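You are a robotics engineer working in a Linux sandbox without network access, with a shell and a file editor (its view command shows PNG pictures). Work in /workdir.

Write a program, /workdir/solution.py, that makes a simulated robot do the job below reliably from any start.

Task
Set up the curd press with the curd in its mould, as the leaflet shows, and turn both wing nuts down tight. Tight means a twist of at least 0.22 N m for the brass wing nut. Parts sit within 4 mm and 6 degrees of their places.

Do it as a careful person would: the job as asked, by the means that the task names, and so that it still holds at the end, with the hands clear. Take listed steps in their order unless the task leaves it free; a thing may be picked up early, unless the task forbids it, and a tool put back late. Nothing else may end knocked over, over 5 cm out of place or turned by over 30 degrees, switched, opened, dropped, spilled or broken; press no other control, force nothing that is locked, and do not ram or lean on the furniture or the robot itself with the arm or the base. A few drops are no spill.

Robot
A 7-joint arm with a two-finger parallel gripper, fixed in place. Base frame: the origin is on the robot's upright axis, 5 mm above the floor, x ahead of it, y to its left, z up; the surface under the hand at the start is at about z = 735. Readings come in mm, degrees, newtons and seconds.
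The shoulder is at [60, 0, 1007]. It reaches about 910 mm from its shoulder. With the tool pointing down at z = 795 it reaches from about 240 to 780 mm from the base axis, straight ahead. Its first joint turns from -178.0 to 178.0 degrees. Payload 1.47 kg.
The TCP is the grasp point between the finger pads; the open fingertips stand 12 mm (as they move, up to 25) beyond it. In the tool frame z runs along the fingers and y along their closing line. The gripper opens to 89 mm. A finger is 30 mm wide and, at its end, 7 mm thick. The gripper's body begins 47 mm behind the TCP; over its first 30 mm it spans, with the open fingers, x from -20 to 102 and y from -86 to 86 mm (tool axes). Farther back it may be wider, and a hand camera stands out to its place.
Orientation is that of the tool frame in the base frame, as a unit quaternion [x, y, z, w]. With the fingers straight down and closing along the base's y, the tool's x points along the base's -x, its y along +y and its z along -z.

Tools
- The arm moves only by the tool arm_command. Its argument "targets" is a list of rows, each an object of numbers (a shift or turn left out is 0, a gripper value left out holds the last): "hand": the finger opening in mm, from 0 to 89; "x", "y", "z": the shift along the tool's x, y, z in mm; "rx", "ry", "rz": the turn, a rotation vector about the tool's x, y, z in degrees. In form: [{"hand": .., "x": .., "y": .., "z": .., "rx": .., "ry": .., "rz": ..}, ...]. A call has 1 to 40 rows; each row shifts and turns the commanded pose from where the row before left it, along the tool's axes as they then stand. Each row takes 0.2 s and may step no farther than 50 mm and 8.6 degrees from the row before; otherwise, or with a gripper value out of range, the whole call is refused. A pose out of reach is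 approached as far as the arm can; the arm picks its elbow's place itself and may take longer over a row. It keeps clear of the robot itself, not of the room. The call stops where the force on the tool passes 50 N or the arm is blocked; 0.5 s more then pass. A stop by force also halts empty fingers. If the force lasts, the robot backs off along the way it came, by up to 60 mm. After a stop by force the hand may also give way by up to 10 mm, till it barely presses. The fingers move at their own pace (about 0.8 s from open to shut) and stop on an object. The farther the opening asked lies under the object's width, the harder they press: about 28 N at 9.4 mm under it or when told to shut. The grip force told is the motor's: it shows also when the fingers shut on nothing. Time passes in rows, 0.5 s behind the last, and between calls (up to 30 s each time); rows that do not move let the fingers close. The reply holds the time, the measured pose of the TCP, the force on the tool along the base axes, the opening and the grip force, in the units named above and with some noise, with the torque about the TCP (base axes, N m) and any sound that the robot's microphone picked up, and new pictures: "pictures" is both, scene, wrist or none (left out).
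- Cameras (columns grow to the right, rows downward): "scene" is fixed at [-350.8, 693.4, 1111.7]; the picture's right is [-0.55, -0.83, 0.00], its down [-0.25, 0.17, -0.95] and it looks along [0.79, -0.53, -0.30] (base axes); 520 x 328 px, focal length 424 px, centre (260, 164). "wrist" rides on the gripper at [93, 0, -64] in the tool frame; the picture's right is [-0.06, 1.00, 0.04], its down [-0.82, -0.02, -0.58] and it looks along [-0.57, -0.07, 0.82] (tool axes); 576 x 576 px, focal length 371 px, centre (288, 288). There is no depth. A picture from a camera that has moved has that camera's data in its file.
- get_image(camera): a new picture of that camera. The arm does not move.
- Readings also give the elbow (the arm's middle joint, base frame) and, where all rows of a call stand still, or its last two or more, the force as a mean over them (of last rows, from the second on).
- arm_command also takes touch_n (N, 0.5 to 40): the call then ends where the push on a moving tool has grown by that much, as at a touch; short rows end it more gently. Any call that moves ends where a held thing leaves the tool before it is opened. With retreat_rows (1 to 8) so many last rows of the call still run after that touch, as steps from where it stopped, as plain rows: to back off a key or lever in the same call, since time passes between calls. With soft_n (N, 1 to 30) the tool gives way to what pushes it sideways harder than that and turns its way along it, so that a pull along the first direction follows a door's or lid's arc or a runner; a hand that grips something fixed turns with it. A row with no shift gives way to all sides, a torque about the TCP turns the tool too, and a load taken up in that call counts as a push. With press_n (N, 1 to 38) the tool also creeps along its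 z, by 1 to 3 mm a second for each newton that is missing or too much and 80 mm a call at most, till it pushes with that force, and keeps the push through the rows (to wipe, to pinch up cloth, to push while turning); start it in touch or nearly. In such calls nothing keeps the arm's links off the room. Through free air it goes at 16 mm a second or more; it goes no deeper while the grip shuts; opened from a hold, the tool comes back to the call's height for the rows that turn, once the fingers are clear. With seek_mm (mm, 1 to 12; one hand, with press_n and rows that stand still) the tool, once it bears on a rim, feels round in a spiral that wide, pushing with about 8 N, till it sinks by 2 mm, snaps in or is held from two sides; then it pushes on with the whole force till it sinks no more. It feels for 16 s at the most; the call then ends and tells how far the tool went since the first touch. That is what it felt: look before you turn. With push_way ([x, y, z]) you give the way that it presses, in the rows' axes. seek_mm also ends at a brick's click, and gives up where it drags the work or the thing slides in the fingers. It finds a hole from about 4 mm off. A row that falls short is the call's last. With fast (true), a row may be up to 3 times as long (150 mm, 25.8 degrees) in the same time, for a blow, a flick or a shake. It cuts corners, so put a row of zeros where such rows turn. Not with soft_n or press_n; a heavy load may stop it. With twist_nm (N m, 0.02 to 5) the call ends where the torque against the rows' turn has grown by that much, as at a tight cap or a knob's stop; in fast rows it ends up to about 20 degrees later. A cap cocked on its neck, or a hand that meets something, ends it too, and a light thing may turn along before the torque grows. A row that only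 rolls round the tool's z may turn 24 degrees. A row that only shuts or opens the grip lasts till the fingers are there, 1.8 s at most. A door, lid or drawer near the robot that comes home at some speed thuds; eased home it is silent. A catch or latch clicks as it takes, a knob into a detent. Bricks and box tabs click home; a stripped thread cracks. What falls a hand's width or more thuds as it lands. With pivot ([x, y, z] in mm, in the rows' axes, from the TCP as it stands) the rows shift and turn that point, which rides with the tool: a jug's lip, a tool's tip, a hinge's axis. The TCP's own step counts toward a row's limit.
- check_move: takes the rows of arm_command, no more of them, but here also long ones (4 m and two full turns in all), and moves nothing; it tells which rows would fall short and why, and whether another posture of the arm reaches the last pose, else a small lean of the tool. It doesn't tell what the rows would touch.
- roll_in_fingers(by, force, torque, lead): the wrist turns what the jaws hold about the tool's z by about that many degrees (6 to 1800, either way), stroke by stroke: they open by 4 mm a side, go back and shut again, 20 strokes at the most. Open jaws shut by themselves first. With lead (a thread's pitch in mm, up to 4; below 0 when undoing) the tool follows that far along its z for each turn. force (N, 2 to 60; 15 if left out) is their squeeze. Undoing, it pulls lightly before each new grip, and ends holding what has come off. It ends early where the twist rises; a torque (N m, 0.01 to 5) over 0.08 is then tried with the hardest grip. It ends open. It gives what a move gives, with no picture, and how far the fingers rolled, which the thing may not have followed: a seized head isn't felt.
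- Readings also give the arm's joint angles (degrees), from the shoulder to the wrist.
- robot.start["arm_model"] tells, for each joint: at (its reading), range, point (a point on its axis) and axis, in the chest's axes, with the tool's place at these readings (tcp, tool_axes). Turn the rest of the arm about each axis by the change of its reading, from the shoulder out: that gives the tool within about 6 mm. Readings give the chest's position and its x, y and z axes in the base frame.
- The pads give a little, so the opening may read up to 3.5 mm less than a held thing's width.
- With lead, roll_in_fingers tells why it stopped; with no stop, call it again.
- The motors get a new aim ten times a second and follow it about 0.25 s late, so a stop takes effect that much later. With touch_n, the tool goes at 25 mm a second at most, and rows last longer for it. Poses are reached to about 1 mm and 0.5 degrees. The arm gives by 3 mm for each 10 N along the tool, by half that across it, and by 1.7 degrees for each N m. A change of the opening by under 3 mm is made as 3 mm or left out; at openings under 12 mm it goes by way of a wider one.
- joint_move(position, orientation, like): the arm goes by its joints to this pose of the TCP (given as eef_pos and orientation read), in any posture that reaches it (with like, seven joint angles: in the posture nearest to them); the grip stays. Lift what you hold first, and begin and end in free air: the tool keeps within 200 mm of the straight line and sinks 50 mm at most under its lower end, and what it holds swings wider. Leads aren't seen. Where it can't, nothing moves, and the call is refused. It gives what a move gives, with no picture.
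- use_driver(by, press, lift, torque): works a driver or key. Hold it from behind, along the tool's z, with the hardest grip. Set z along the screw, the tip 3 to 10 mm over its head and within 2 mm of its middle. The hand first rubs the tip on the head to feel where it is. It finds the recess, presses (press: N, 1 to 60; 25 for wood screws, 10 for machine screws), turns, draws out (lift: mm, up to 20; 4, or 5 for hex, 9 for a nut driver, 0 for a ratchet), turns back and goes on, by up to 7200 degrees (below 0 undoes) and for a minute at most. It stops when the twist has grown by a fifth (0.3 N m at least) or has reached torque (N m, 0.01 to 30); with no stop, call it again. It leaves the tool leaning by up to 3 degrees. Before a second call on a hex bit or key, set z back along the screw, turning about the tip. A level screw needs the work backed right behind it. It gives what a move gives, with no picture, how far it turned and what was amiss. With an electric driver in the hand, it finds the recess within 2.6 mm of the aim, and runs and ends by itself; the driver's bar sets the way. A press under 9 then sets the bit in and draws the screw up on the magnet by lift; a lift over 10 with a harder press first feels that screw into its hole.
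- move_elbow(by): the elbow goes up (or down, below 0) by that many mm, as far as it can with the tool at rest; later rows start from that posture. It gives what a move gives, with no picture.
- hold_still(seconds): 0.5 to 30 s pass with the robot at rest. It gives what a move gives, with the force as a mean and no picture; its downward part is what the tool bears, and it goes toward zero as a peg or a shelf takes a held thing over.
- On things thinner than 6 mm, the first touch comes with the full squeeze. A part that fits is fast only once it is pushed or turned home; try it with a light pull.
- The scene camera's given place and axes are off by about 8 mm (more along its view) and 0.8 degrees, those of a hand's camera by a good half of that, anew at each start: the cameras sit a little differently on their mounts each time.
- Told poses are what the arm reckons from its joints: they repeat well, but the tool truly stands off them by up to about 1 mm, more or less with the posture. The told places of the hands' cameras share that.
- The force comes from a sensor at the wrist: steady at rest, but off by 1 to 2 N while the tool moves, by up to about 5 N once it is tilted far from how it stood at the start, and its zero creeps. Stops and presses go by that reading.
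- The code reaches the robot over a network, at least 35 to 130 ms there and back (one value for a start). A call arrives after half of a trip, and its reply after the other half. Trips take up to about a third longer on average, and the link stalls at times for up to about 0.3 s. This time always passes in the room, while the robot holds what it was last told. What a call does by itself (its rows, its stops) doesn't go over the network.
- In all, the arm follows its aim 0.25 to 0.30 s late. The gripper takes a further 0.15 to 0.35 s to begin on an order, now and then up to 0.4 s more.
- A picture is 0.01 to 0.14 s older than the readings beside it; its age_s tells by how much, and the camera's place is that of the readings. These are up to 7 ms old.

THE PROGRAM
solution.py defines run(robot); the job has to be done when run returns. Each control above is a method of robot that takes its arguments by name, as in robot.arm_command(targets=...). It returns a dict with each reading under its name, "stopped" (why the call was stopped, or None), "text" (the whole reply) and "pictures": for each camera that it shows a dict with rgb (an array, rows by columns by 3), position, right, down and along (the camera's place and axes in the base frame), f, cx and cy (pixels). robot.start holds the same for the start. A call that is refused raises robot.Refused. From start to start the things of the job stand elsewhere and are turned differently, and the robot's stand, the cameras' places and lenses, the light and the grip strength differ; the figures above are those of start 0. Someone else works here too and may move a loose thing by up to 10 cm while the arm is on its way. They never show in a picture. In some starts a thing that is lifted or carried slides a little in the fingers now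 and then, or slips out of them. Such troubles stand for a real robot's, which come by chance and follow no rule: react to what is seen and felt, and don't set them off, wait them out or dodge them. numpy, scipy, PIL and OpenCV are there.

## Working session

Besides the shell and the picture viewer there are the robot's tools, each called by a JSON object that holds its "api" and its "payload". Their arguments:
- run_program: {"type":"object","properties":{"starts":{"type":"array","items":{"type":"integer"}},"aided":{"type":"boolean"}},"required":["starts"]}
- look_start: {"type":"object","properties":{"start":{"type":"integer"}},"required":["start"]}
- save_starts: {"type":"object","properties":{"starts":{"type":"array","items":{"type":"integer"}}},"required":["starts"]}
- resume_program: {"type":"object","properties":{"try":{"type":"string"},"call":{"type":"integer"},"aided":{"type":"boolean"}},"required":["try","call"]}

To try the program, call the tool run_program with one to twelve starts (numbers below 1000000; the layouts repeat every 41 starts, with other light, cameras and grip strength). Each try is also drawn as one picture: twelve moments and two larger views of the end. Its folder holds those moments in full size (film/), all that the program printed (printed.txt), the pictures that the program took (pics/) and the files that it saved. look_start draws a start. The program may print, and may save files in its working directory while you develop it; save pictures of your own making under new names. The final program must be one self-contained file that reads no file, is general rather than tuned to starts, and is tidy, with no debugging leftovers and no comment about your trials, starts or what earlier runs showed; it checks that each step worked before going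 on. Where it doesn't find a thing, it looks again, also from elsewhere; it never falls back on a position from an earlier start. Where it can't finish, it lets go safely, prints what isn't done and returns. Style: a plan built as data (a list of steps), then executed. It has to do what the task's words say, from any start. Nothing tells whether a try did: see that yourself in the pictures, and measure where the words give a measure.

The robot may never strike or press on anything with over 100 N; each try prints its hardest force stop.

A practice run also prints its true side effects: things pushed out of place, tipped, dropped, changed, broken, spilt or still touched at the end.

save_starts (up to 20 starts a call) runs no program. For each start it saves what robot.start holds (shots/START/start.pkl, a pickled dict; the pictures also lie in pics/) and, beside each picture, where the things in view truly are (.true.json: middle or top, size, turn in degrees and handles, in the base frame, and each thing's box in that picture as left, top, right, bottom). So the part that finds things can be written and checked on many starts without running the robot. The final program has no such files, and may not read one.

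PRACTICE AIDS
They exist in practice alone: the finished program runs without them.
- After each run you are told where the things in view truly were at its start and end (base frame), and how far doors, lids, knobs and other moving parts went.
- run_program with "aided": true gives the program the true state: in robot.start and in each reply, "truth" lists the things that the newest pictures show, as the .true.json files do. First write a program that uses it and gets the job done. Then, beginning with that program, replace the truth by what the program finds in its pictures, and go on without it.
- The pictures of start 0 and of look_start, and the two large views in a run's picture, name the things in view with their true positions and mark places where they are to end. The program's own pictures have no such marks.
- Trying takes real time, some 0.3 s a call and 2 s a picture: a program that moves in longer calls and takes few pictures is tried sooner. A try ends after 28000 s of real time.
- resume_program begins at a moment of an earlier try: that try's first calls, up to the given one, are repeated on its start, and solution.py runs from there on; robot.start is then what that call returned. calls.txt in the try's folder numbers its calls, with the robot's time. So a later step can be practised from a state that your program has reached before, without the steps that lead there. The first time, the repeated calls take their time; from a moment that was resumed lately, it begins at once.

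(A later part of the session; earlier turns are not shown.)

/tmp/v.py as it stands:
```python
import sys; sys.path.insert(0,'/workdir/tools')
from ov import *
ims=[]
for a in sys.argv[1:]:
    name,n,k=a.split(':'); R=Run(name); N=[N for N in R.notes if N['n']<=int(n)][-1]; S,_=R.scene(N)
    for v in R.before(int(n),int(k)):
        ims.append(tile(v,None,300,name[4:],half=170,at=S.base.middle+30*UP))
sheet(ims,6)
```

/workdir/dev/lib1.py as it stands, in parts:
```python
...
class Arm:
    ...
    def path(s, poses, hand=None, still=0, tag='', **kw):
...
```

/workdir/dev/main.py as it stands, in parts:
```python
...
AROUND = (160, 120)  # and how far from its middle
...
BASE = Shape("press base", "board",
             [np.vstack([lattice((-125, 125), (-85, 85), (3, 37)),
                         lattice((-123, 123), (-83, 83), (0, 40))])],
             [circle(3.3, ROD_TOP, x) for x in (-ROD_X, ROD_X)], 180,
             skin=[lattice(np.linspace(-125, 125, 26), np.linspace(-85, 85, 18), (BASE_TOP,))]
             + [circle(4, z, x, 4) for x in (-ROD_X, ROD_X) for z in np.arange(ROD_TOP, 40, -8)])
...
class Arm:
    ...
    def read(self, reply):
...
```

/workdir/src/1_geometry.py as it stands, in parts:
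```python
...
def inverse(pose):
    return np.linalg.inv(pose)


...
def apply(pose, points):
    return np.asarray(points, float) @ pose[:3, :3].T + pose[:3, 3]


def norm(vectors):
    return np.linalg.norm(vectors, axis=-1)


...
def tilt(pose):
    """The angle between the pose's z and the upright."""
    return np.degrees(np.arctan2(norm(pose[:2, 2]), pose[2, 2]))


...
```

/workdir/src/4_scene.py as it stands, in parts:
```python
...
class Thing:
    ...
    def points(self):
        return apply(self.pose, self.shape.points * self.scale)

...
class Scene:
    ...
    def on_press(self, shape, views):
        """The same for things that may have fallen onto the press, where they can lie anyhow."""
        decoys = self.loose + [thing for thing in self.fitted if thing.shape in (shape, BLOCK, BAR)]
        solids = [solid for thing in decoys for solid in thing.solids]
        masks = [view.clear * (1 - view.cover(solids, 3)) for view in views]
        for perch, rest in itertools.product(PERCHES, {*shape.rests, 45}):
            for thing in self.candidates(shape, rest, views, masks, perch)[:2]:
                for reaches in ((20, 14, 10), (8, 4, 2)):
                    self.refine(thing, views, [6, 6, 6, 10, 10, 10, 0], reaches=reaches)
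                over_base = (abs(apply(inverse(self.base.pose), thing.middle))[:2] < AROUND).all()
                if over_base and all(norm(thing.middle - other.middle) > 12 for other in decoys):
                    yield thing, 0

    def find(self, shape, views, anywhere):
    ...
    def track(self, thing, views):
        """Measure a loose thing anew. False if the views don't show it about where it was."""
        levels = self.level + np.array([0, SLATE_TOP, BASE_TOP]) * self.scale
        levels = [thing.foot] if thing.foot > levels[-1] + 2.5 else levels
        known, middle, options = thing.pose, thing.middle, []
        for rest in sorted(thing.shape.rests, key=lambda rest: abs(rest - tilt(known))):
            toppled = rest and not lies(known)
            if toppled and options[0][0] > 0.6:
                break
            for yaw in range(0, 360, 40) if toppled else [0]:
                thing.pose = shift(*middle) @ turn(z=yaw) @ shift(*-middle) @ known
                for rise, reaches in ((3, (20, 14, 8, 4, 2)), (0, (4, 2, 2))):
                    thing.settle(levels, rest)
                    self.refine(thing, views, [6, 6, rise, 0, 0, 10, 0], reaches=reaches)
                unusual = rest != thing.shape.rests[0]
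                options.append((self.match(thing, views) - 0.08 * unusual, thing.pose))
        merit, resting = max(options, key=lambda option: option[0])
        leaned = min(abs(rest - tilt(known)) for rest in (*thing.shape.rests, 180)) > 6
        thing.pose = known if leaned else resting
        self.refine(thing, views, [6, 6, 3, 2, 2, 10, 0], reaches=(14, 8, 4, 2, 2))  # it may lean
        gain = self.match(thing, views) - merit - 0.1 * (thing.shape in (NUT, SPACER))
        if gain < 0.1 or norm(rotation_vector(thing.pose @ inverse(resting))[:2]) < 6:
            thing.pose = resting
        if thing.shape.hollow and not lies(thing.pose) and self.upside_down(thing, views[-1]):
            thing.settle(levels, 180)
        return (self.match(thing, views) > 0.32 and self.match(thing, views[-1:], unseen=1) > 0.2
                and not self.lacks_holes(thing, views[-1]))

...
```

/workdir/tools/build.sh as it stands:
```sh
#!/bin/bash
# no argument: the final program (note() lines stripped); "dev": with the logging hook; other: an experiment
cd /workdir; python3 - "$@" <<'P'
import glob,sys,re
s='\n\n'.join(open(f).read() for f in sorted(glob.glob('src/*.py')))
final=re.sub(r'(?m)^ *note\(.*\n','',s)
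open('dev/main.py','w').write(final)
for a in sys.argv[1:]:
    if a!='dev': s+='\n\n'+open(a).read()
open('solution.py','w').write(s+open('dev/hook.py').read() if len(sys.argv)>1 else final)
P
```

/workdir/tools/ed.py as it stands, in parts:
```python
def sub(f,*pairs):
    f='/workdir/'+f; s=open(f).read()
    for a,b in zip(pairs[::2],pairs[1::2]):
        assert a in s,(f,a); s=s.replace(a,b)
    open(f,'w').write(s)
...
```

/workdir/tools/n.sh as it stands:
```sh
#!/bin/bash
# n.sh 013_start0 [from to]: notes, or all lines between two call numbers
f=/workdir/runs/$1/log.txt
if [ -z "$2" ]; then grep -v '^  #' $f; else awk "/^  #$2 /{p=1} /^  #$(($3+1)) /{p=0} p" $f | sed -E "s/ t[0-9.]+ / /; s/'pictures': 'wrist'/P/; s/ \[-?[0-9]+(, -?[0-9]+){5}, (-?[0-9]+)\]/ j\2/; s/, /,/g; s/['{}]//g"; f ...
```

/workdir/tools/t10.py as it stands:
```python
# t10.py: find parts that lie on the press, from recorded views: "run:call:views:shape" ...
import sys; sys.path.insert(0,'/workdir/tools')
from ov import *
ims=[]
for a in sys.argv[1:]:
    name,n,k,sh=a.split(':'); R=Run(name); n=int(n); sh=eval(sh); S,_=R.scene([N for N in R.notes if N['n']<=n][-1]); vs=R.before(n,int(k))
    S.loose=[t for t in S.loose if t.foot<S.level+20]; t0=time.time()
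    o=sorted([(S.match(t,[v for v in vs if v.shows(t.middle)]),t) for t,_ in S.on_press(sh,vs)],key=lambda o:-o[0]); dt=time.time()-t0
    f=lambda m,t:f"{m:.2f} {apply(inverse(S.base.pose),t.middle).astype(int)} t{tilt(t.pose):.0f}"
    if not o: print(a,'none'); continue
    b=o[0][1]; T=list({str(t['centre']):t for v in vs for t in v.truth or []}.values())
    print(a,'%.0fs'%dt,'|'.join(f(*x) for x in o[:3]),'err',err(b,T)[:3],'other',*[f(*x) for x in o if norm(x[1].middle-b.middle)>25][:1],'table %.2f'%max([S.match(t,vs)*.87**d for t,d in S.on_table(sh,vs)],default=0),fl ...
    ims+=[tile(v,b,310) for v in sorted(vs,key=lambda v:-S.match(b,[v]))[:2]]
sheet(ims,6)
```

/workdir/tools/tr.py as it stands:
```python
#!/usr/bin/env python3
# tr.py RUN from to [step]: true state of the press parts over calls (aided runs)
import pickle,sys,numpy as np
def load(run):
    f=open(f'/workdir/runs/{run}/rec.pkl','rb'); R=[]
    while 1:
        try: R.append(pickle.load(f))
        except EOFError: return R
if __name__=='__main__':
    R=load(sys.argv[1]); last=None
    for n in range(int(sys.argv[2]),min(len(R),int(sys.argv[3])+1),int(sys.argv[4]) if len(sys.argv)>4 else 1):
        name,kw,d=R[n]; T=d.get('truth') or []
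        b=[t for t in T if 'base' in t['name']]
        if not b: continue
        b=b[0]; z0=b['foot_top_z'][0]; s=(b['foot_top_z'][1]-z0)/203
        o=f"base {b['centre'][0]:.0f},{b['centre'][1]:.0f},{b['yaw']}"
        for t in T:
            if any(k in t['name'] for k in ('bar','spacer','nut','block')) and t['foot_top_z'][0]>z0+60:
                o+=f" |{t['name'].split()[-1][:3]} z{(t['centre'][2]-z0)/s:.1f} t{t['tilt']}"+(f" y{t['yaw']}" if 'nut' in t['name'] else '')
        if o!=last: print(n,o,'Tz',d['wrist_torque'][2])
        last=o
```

View /workdir/pics/a.png

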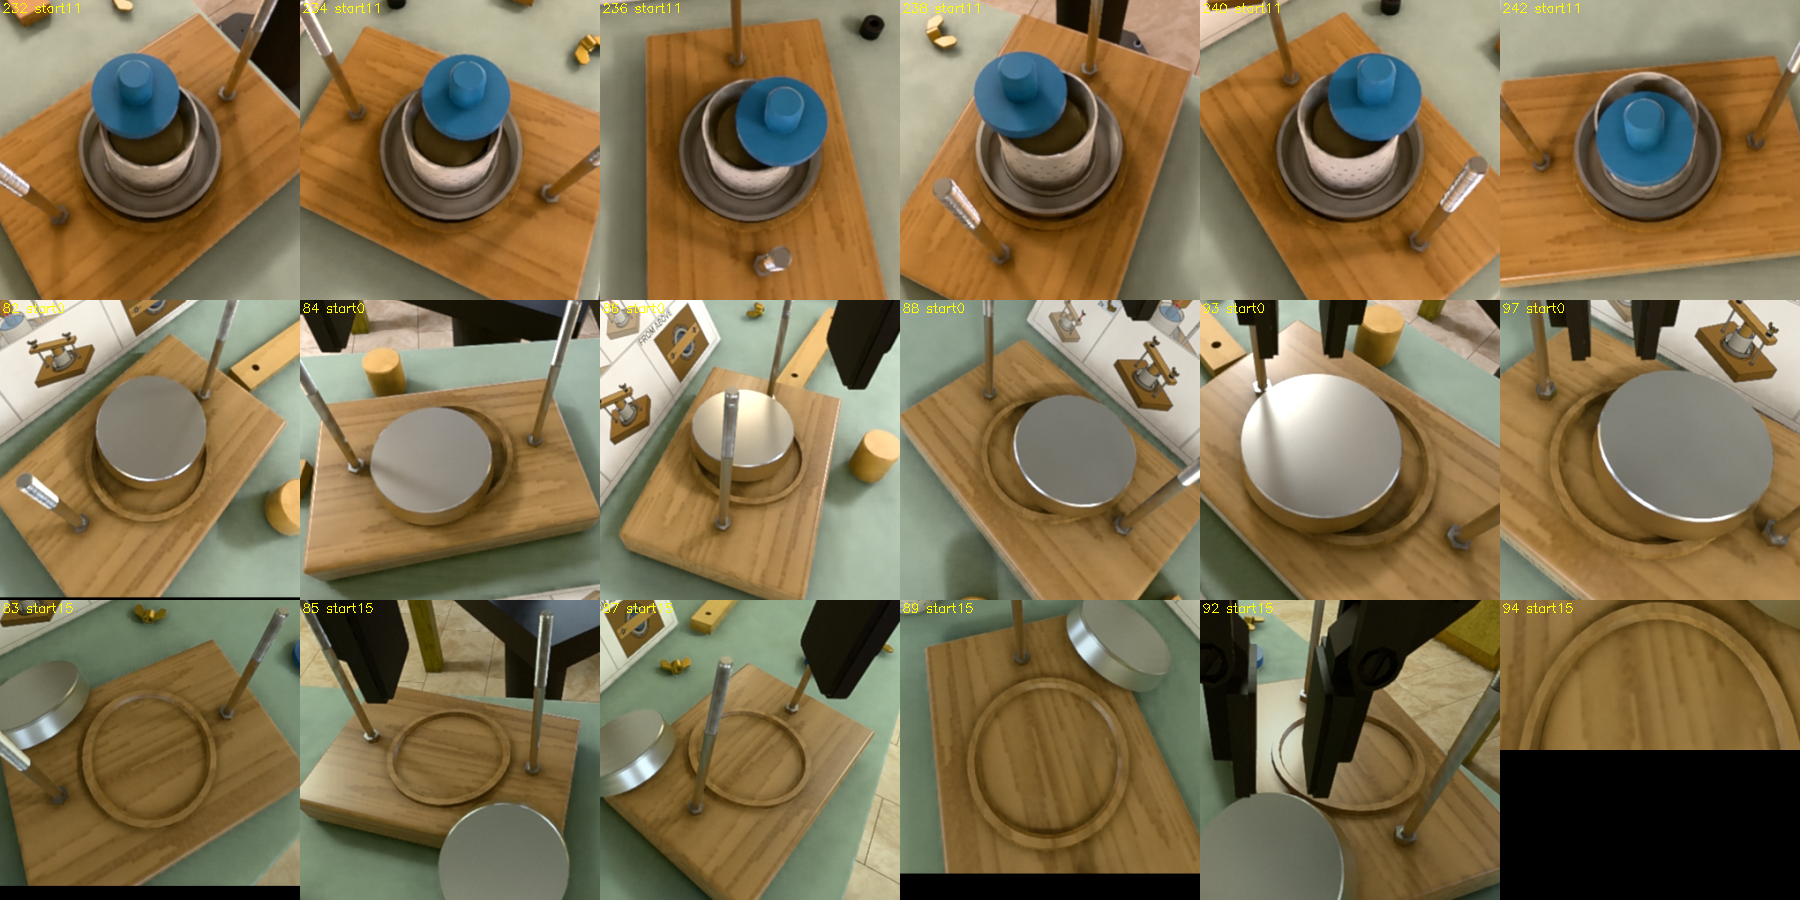

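```bash
cd /workdir && tools/n.sh 033_start7 266 278 | cut -c1-140; tools/n.sh 033_start7 | grep -A6 "N#2[89][0-9]\|doubt" | cut -c1-160 | head -12; tools/n.sh 033_start13 | grep doubt | head -2; python3 /tmp/v.py 033_start7:323:6 033_start13:177:6; cat tools/falls.py; python3 tools/falls.py 'runs/0[12][0-9]_*' 'runs/031_*' 2>&1 | cut -c1-150 | tail -50
```

```text
 #266 a [543.0,238.0,996.2] F [-0.04,0.04,-0.13] Tz 0.0 gap 88.8 0.0 j-60 P 
N#266 fitted off 1.1 match 0.747 follower [543.5 254.1 847.6] foot 90.0 ERR [0.5 0.1 0.7]
== set the pusher block over the knob
 #267 a [542.9,238.0,996.3] F [-0.03,0.11,-0.15] Tz 0.0 gap 60.8 0.0 j-60 
 #268 j [656.8,-55.5,912.2] F [0.0,0.0,-0.2] Tz 0.0 gap 60.8 0.1 j-121 
 #269 a [657.1,-56.6,912.0] F [0.12,0.18,-0.17] Tz 0.0 gap 60.8 0.1 j-121 P 
 #270 j [649.7,-42.4,872.4] F [0.2,-0.2,0.0] Tz -0.01 gap 60.8 0.0 j6 
 #271 a [649.5,-42.0,872.7] F [0.24,-0.1,-0.1] Tz -0.01 gap 60.8 0.1 j6 P 
N#271 tracked pusher block [649.9 -41.5 761.6] foot 0.0 ERR [0.9 0.5 -0.3]
 #272 j [649.6,-41.9,872.7] F [0.2,0.3,-0.2] Tz 0.01 gap 60.8 0.0 j1 
 #273 a [649.8,-41.3,788.7] F [0.3,0.1,0.0] Tz 0.01 gap 60.8 0.1 j1 touch_n: 4.0 
 #274 a [649.9,-41.3,789.0] F [0.15,0.03,-0.1] Tz 0.01 gap 60.8 0.1 j1 P 
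 #275 a [650.2,-42.2,789.4] F [-0.36,-0.01,1.29] Tz 0.01 gap 42.0 27.8 j1 
N#275 gripped held ERR [-0.1 -0.3 -0.4]
 #276 a [650.3,-42.3,874.0] F [0.0,-0.1,-0.8] Tz -0.01 gap 30.8 0.0 j1 stopped in row 6: the held thing left the tool 
set the pusher block over the knob: the pusher block slipped out of the fingers
 #277 a [650.8,-43.2,1020.7] F [0.0,0.0,-0.6] Tz 0.0 gap 30.8 0.1 j1 heard: thud
 #278 a [650.9,-43.1,1021.0] F [-0.09,0.06,-0.19] Tz -0.01 gap 88.8 0.0 j1 
N#290 base press base [543. 254.4 757.2] foot -1.4 
N#323 doubt pusher block [567.3 296.5 767.1] foot -1.5 tilt 26 s 0.994 
set the pusher block over the knob: the pusher block wasn't taken: the fingers have no way to it
N#338 base press base [543.1 254.5 757.2] foot -1.4 
set the pusher block over the knob: the pusher block is nowhere to be seen
N#400 base press base [543. 254.5 757.2] foot -1.4 
N#433 doubt pusher block [556.3 300.6 776.2] foot 6.2 tilt 41 s 0.994 
set the pusher block over the knob: the pusher block wasn't taken: the fingers have no way to it
N#448 base press base [542.9 254.4 757.2] foot -1.4 
N#481 doubt pusher block [467.6 160.1 765.7] foot 2.1 tilt 101 s 0.994 
set the pusher block over the knob: the pusher block wasn't taken: the fingers have no way to it
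N#496 base press base [543. 254.4 757.2] foot -1.4 
N#177 doubt follower [477.2 453.6 777.3] foot -0.3 tilt 51 s 1.042 ERR [-10.8 -17.4 22.8] truetilt 128
N#210 doubt follower [489.4 471.1 760.9] foot -0.6 tilt 127 s 1.042 ERR [1.4 0.1 22.5] truetilt 128
# falls.py globs: where slipped parts came to rest, in the table's frame
import sys,os,re; sys.path.insert(0,'/workdir/tools')
from ov import *
from tr import load
for d in sorted(sum([glob.glob('/workdir/runs/'+a) for a in sys.argv[1:]],[])):
    if not os.path.exists(d+'/log.txt') or 'slipped' not in open(d+'/log.txt').read(): continue
    C=load(os.path.basename(d)); notes=[]; f=open(d+'/notes.pkl','rb')
    while True:
        try: notes.append(pickle.load(f))
        except EOFError: break
    for l in open(d+'/log.txt'):
        if l.startswith('  #'): n=int(l.split()[0][1:])
        elif m:=re.search(r': the (.*) slipped',l):
            T=notes[-1]['table']; I=inverse(T); nx=[N for N in notes if N['n']>n and N['text']=='tracked' and N['thing'][0]==m[1]]
            a,b=(apply(I,C[k][2]['eef_pos']).astype(int) for k in (n-1,n))
            e=[apply(I,mk(t).middle)[:2].astype(int) for t in nx[0]['loose'] if t[0]==m[1]] if nx else []
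            print(os.path.basename(d),m[1],C[n][0][0],a,b,'->',*e)
```

View /workdir/pics/a.png

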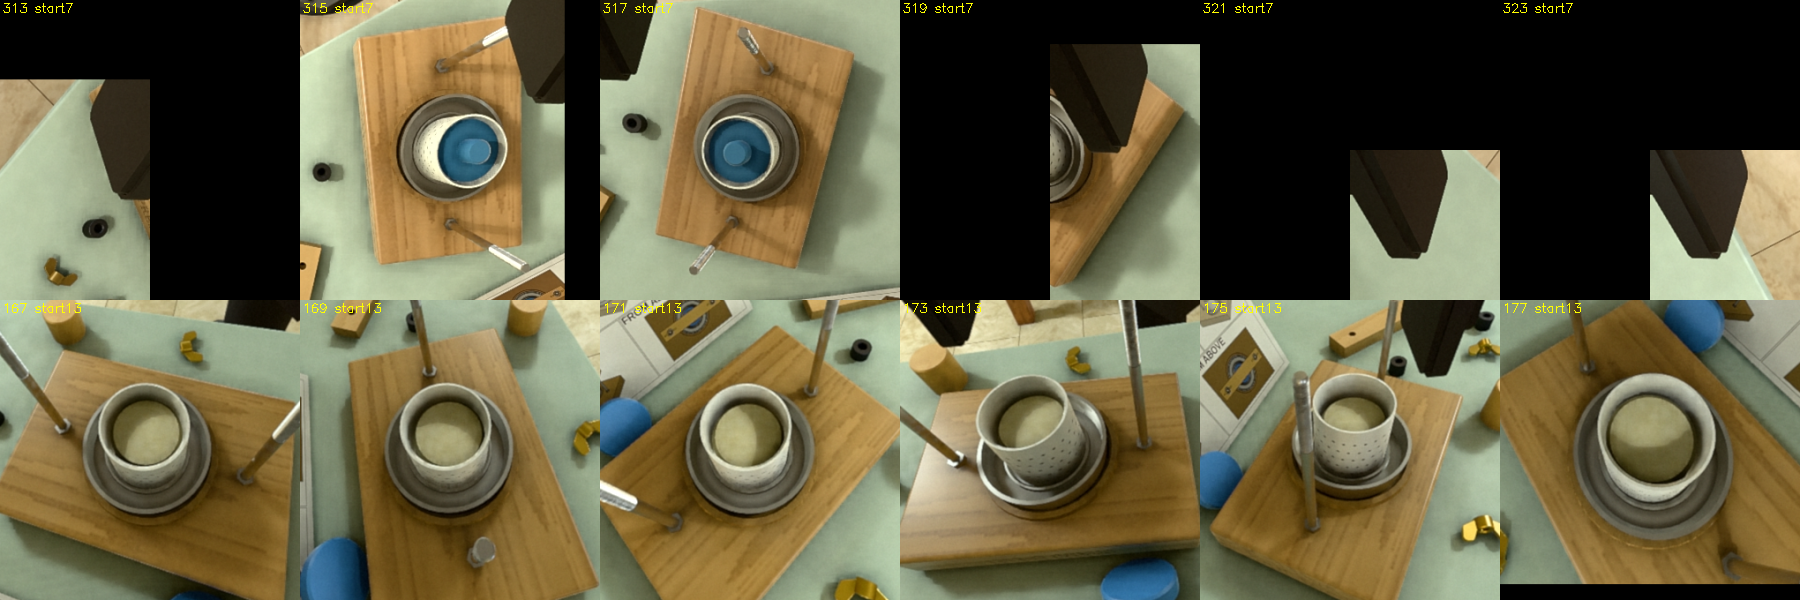

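```bash
cd /workdir && python3 tools/falls.py '01[6-9]_*' '02[3-9]_*' '031_*' '033_start7' 2>&1 | cut -c1-130 | sed -E 's/ +/ /g' | tail -50; cat src/5_arm.py | sed -n '60,138p'
```

```text
016_start14 curd j [ 97 361 125] [-93 219 122] -> [-101 210]
016_start22 curd a [ 95 375 42] [ 95 376 127] -> [ 95 383]
016_start4 wing nut a [-257 -188 27] [-257 -187 111] -> [-208 -213] [-171 -428]
017_start12 curd a [-71 208 42] [-72 208 127] -> [-70 208]
017_start24 curd a [-48 436 40] [-49 437 126] -> [-47 436]
017_start24 pusher block a [ -91 -202 50] [ -91 -203 135] ->
017_start3 curd a [ 43 308 42] [ 43 308 127] -> [ 46 309]
017_start3 wing nut a [-188 -291 55] [-188 -291 134] -> [-229 -270]
017_start5 pusher block a [-182 -297 47] [-182 -298 127] -> [-190 -249]
017_start6 pressure bar a [-133 -306 27] [-133 -306 89] -> [-129 -305]
017_start6 wing nut j [-216 -405 110] [-211 -385 111] -> [ -50 -212]
017_start9 drip dish j [-143 259 290] [-98 165 290] -> [-178 209]
023_start24 wing nut a [-131 -86 26] [-131 -87 112] -> [-128 -69]
023_start5 wing nut j [-195 -319 200] [ -77 -371 131] -> [-119 -483] [ -61 -433]
023_start5 wing nut a [-187 -326 26] [-188 -326 111] -> [-164 -353]
024_start24 spacer j [-223 -331 200] [-50 -35 247] -> [ -6 -83]
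024_start31 mould a [-65 16 109] [-65 16 175] ->
024_start31 pressure bar a [-65 19 204] [-65 19 279] ->
027_start31 curd a [-134 268 123] [-133 268 108] -> [-127 283]
027_start31 wing nut j [-181 -219 290] [-147 -177 290] -> [-215 -494] [-150 -177]
027_start31 wing nut a [-196 -213 27] [-196 -213 85] -> [-193 -213]
027_start31 wing nut a [-175 -223 34] [-177 -220 110] -> [-211 -193]
027_start34 curd a [-57 214 41] [-57 215 126] -> [-58 213]
027_start34 pusher block a [-187 241 133] [-186 241 83] -> [-159 240]
027_start36 wing nut a [ -54 -282 25] [ -54 -282 106] -> [-224 1] [ -40 -320]
028_start100 curd a [ 1 264 44] [ 1 264 75] -> [ 2 264]
028_start102 wing nut j [-207 -374 111] [-208 -373 200] ->
028_start104 wing nut a [-181 -171 29] [-181 -171 88] -> [-180 -170]
028_start116 wing nut a [-209 239 25] [-208 239 110] -> [-190 194]
031_start124 follower j [-206 433 289] [-111 95 293] -> [-86 145]
031_start125 pusher block a [-248 -131 51] [-248 -131 136] -> [-239 -209]
031_start125 pusher block a [-168 386 29] [-168 385 113] -> [-192 357]
031_start125 spacer j [-270 -406 289] [-102 -100 301] ->
031_start127 mould j [-62 457 290] [-62 457 290] -> [-64 456]
031_start127 mould j [-64 456 290] [-106 31 287] ->
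031_start129 wing nut j [ -51 -211 112] [ -58 -247 112] -> [ -7 -315]
031_start130 follower j [-179 462 130] [-68 98 227] -> [-56 162]
033_start7 mould j [-208 314 150] [-104 -14 288] -> [-5 40]
033_start7 curd a [-110 6 274] [-110 6 274] -> [-73 223]
033_start7 pusher block a [-226 -388 50] [-226 -388 135] ->
        return None


class Arm:
    """The robot's controls, with its latest readings."""

    def __init__(self, robot, camera):
        self.robot, self.camera = robot, camera
        self.read(robot.start)
        self.mount = inverse(self.tool) @ self.view.told

    def read(self, reply):
        self.tool = shift(*reply["eef_pos"])
        self.tool[:3, :3] = Rotation.from_quat(reply["orientation"]).as_matrix()
        self.joints, self.gap = np.array(reply["joint angles"]), reply["finger_gap"]
        self.squeeze = reply["finger_force"]
        self.force = np.array(reply.get("mean force", reply["force"]))
        self.twist, self.stopped = reply["wrist_torque"][2], reply.get("stopped")
        picture = reply["pictures"].get("wrist")
        self.view = picture and View(self.camera, picture, self.tool, self.gap)

    def command(self, rows, **options):
        """Run rows of arm_command. True if nothing stopped them."""
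        self.read(self.robot.arm_command(targets=rows, **options))
        return not self.stopped

    def rows_to(self, pose, step):
        """Rows that lead straight to a pose."""
        change = inverse(self.tool) @ pose
        rotation = rotation_vector(change)
        count = int(np.clip(np.ceil(max(norm(origin(change)) / step, norm(rotation) / 8)), 1, 38))
        rows = []
        for k in range(count):
            way = apply(turn(*(-rotation * k / count)), origin(change) / count)
            values = np.r_[way, rotation / count].tolist()
            rows.append(dict(zip(("x", "y", "z", "rx", "ry", "rz"), values)))
        return rows

    def move(self, pose, step=25, **options):
        return self.command(self.rows_to(pose, step), **options)

    def settle(self, pose, **options):
        """Take up what the arm still stands off a pose."""
        return self.command(self.rows_to(pose, 5) + [STILL] * 2, **options)

    def roll(self, angle, point, step, **options):
        """Roll about the tool's z while going to a point. Gives how far it rolled."""
        start, count = self.tool, int(np.clip(round(abs(angle) / step), 1, 38))
        way, rows = apply(inverse(start), point) / count, []
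        for k in range(count):
            x, y, z = apply(turn(z=-angle * k / count), way).tolist()
            rows.append({"x": x, "y": y, "z": z, "rz": float(angle / count)})
        self.command(rows + [STILL] * 2, **options)
        return angle / 2 + wrap(azimuth((inverse(start) @ self.tool)[:3, 0]) - angle / 2)

    def swing(self, pose, joints):
        orientation = Rotation.from_matrix(pose[:3, :3]).as_quat()
        self.read(self.robot.joint_move(position=origin(pose).tolist(),
                                        orientation=orientation.tolist(), like=joints.tolist()))
        return not self.stopped

    def fingers(self, opening):
        """Set the opening, and wait till the fingers have come to rest."""
        self.command([{"hand": float(np.clip(opening, 0, 89))}] + [STILL] * 3)
        for _ in range(5):
            if self.stopped:
                self.command([STILL] * 8)

    def mean_squeeze(self):
        """The grip force over several readings; a light grip is lost in the noise of one."""
        readings = []
        for _ in range(4):
            self.command([STILL])
            readings.append(self.squeeze)
        return np.mean(readings)

    def look(self):
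        self.command([STILL], pictures="wrist")
        return self.view
```

```bash
cd /workdir && sed -i "s/print(os.path.basename(d),m\[1\],C\[n\]\[0\]\[0\],a,b,'->',\*e)/print(os.path.basename(d),n,m[1],C[n][0][0],a,b,'->',*e,'y',(I[:3,:3]@Rot.from_quat(C[n][2]['orientation']).as_matrix())[:2,1],'gap',C[n-1][2]['finger_gap'],C[n][2]['finger_gap'],(C[n][2]['stopped'] or '')[:17])/" tools/falls.py && python3 tools/falls.py '01[6-9]_*' '02[3-9]_*' '031_*' '033_start7' 2>&1 | grep -v "curd" | cut -c1-150 | sed -E 's/ +/ /g' | tail -50
```

```text
016_start4 275 wing nut a [-257 -188 27] [-257 -187 111] -> [-208 -213] [-171 -428] y [-0.6 -0.8] gap 42.0 29.7 stopped in row 6:
017_start24 173 pusher block a [ -91 -202 50] [ -91 -203 135] -> y [-1. -0.1] gap 42.4 42.4 
017_start3 517 wing nut a [-188 -291 55] [-188 -291 134] -> [-229 -270] y [-0.7 -0.7] gap 34.3 34.3 
017_start5 169 pusher block a [-182 -297 47] [-182 -298 127] -> [-190 -249] y [-0.3 -0.9] gap 39.5 28.0 stopped in row 6:
017_start6 191 pressure bar a [-133 -306 27] [-133 -306 89] -> [-129 -305] y [-1. -0.2] gap 33.6 21.6 stopped in row 5:
017_start6 299 wing nut j [-216 -405 110] [-211 -385 111] -> [ -50 -212] y [ 0.7 -0.7] gap 40.5 28.3 the held thing le
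017_start9 47 drip dish j [-143 259 290] [-98 165 290] -> [-178 209] y [0.9 0.5] gap 5.3 0.0 the held thing le
023_start24 382 wing nut a [-131 -86 26] [-131 -87 112] -> [-128 -69] y [-0.8 0.6] gap 22.8 0.0 stopped in row 6:
023_start5 303 wing nut j [-195 -319 200] [ -77 -371 131] -> [-119 -483] [ -61 -433] y [-0.5 -0.9] gap 40.0 28.0 the held thing le
023_start5 471 wing nut a [-187 -326 26] [-188 -326 111] -> [-164 -353] y [-0.8 -0.6] gap 40.0 28.3 stopped in row 6:
024_start24 214 spacer j [-223 -331 200] [-50 -35 247] -> [ -6 -83] y [-0.1 -1. ] gap 22.0 9.9 the held thing le
024_start31 123 mould a [-65 16 109] [-65 16 175] -> y [ 0.6 -0.8] gap 65.5 52.8 stopped in row 5:
024_start31 555 pressure bar a [-65 19 204] [-65 19 279] -> y [ 1. -0.2] gap 88.8 88.8 
027_start31 373 wing nut j [-181 -219 290] [-147 -177 290] -> [-215 -494] [-150 -177] y [-0.9 -0.5] gap 16.3 4.0 the held thing le
027_start31 507 wing nut a [-196 -213 27] [-196 -213 85] -> [-193 -213] y [-0.5 -0.9] gap 42.4 30.4 stopped in row 5:
027_start31 582 wing nut a [-175 -223 34] [-177 -220 110] -> [-211 -193] y [-0.8 0.6] gap 12.0 0.0 stopped in row 6:
027_start34 199 pusher block a [-187 241 133] [-186 241 83] -> [-159 240] y [ 0.4 -0.9] gap 44.3 31.9 stopped in row 18
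027_start36 300 wing nut a [ -54 -282 25] [ -54 -282 106] -> [-224 1] [ -40 -320] y [-1. -0.3] gap 42.4 30.0 stopped in row 6:
028_start102 415 wing nut j [-207 -374 111] [-208 -373 200] -> y [-0.8 -0.6] gap 44.5 32.3 the held thing le
028_start104 442 wing nut a [-181 -171 29] [-181 -171 88] -> [-180 -170] y [ 0.7 -0.7] gap 17.6 5.3 stopped in row 5:
028_start116 436 wing nut a [-209 239 25] [-208 239 110] -> [-190 194] y [-0.9 -0.4] gap 44.4 32.8 stopped in row 6:
031_start124 162 follower j [-206 433 289] [-111 95 293] -> [-86 145] y [ 0.6 -0.8] gap 19.9 7.6 the held thing le
031_start125 179 pusher block a [-248 -131 51] [-248 -131 136] -> [-239 -209] y [-0.1 -1. ] gap 45.6 34.0 stopped in row 6:
031_start125 267 pusher block a [-168 386 29] [-168 385 113] -> [-192 357] y [ 0.5 -0.9] gap 45.6 34.0 stopped in row 6:
031_start125 465 spacer j [-270 -406 289] [-102 -100 301] -> y [ 0.5 -0.9] gap 23.5 11.5 the held thing le
031_start127 76 mould j [-62 457 290] [-62 457 290] -> [-64 456] y [ 0.6 -0.8] gap 61.9 52.5 the held thing le
031_start127 109 mould j [-64 456 290] [-106 31 287] -> y [-0.1 -1. ] gap 64.7 52.5 the held thing le
031_start129 379 wing nut j [ -51 -211 112] [ -58 -247 112] -> [ -7 -315] y [-0.1 -1. ] gap 21.2 0.0 the held thing le
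031_start130 120 follower j [-179 462 130] [-68 98 227] -> [-56 162] y [ 0.5 -0.9] gap 21.6 9.3 the held thing le
033_start7 65 mould j [-208 314 150] [-104 -14 288] -> [-5 40] y [ 0.3 -0.9] gap 66.5 54.0 the held thing le
033_start7 276 pusher block a [-226 -388 50] [-226 -388 135] -> y [-0.7 -0.7] gap 42.0 30.8 stopped in row 6:
```

```bash
cd /workdir && tools/n.sh 031_start125 174 180 | cut -c1-140; sed -n '175,181p' runs/031_start125/calls.txt | cut -c1-150; cat tools/ed.py; python3 - <<'E'
import sys; sys.path.insert(0,'tools')
from ed import *
sub('src/4_scene.py','if toppled and options[0][0] > 0.6:','if toppled and options and options[0][0] > 0.6:')
sub('src/4_scene.py','''                    yield thing, 0
''','''                    yield thing, tilt(thing.pose) > 135
''')
E
```

```text
 #174 a [507.1,38.0,885.4] F [-0.12,-0.81,0.11] Tz 0.0 gap 64.0 0.1 j-14 P 
N#174 tracked pusher block [506.4 38.6 773.3] foot 0.0 
 #175 j [506.8,38.2,885.3] F [0.1,-0.9,0.1] Tz 0.0 gap 64.0 0.1 j-30 
 #176 a [506.4,38.5,802.0] F [0.0,-1.0,0.2] Tz -0.01 gap 64.0 0.1 j-30 touch_n: 4.0 
 #177 a [506.2,38.4,799.9] F [-0.13,-0.97,0.21] Tz 0.0 gap 64.0 0.1 j-30 P 
 #178 a [506.3,38.4,799.9] F [-0.16,-0.89,0.37] Tz 0.0 gap 45.6 26.3 j-30 
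N#178 gripped held 
 #179 a [505.8,38.7,884.8] F [-0.2,-0.9,-0.2] Tz 0.0 gap 34.0 0.1 j-30 stopped in row 6: the held thing left the tool 
set the pusher block over the knob: the pusher block slipped out of the fingers
 #180 a [506.3,38.2,1046.4] F [-0.3,-0.9,-0.1] Tz 0.0 gap 34.0 0.1 j-31 
175 407.1 s joint_move
176 413.5 s arm_command
177 414.7 s arm_command
178 416.8 s arm_command
179 418.5 s arm_command
180 421.3 s arm_command
181 423.5 s arm_command
def sub(f,*pairs):
    f='/workdir/'+f; s=open(f).read()
    for a,b in zip(pairs[::2],pairs[1::2]):
        assert a in s,(f,a); s=s.replace(a,b)
    open(f,'w').write(s)
def between(f,a,b,new):
    f='/workdir/'+f; s=open(f).read(); i=s.index(a); j=s.index(b,i+1) if b else len(s)
    open(f,'w').write(s[:i]+new+s[j:])
```

```bash
cd /workdir && python3 - <<'E'
import sys; sys.path.insert(0,'tools')
from ed import *
sub('src/4_scene.py','''                over_base = (abs(apply(inverse(self.base.pose), thing.middle))[:2] < AROUND).all()
                if over_base and all(norm(thing.middle - other.middle) > 12 for other in decoys):
''','''                place = abs(apply(inverse(self.base.pose), thing.middle)) / self.scale
                perched = all(place[:2] < AROUND) and any(place > BASE.points.max(axis=0))
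                if perched and all(norm(thing.middle - other.middle) > 12 for other in decoys):
''')
E
tools/build.sh dev; python3 tools/t10.py 033_start11:242:9:FOLLOWER 033_start7:309:9:BLOCK 033_start13:177:9:FOLLOWER
```

```text
033_start11:242:9:FOLLOWER 4s 0.97 [ -2 -19 104] t180|0.97 [ -2 -19 104] t180|0.97 [ -3 -19 130] t0 err [ -0.1   0.9 -24.4] other 0.97 [ -3 -19 130] t0 table 0.00
033_start7:309:9:BLOCK 4s 0.28 [149  54 112] t85|0.27 [158  71  94] t27|0.24 [146  73 110] t105 err [nan nan nan] other 0.27 [158  71  94] t27 table 0.00
033_start13:177:9:FOLLOWER none
```

View /workdir/pics/a.png

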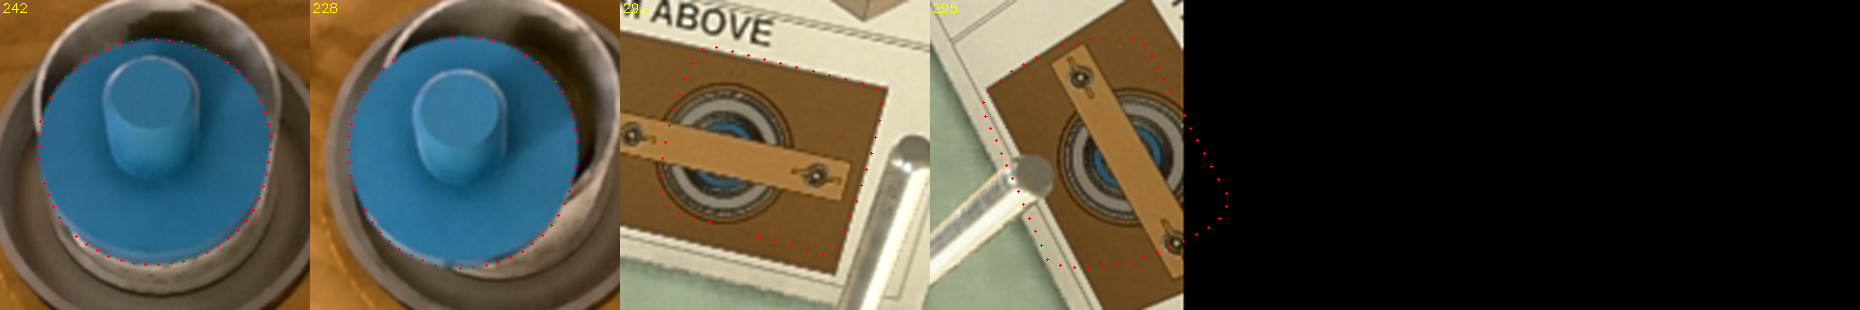

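```bash
cd /workdir && python3 - <<'E'
import sys; sys.path.insert(0,'tools')
from ed import *
sub('src/4_scene.py','yield thing, tilt(thing.pose) > 135','yield thing, 2 * (thing.foot < self.level + 10) + (tilt(thing.pose) > 135)')
E
tools/build.sh dev; python3 -c "import ast;ast.parse(open('solution.py').read())"; awk 'length>100' dev/main.py; cp -r src bak/src_034
```

```text
(no output)
```

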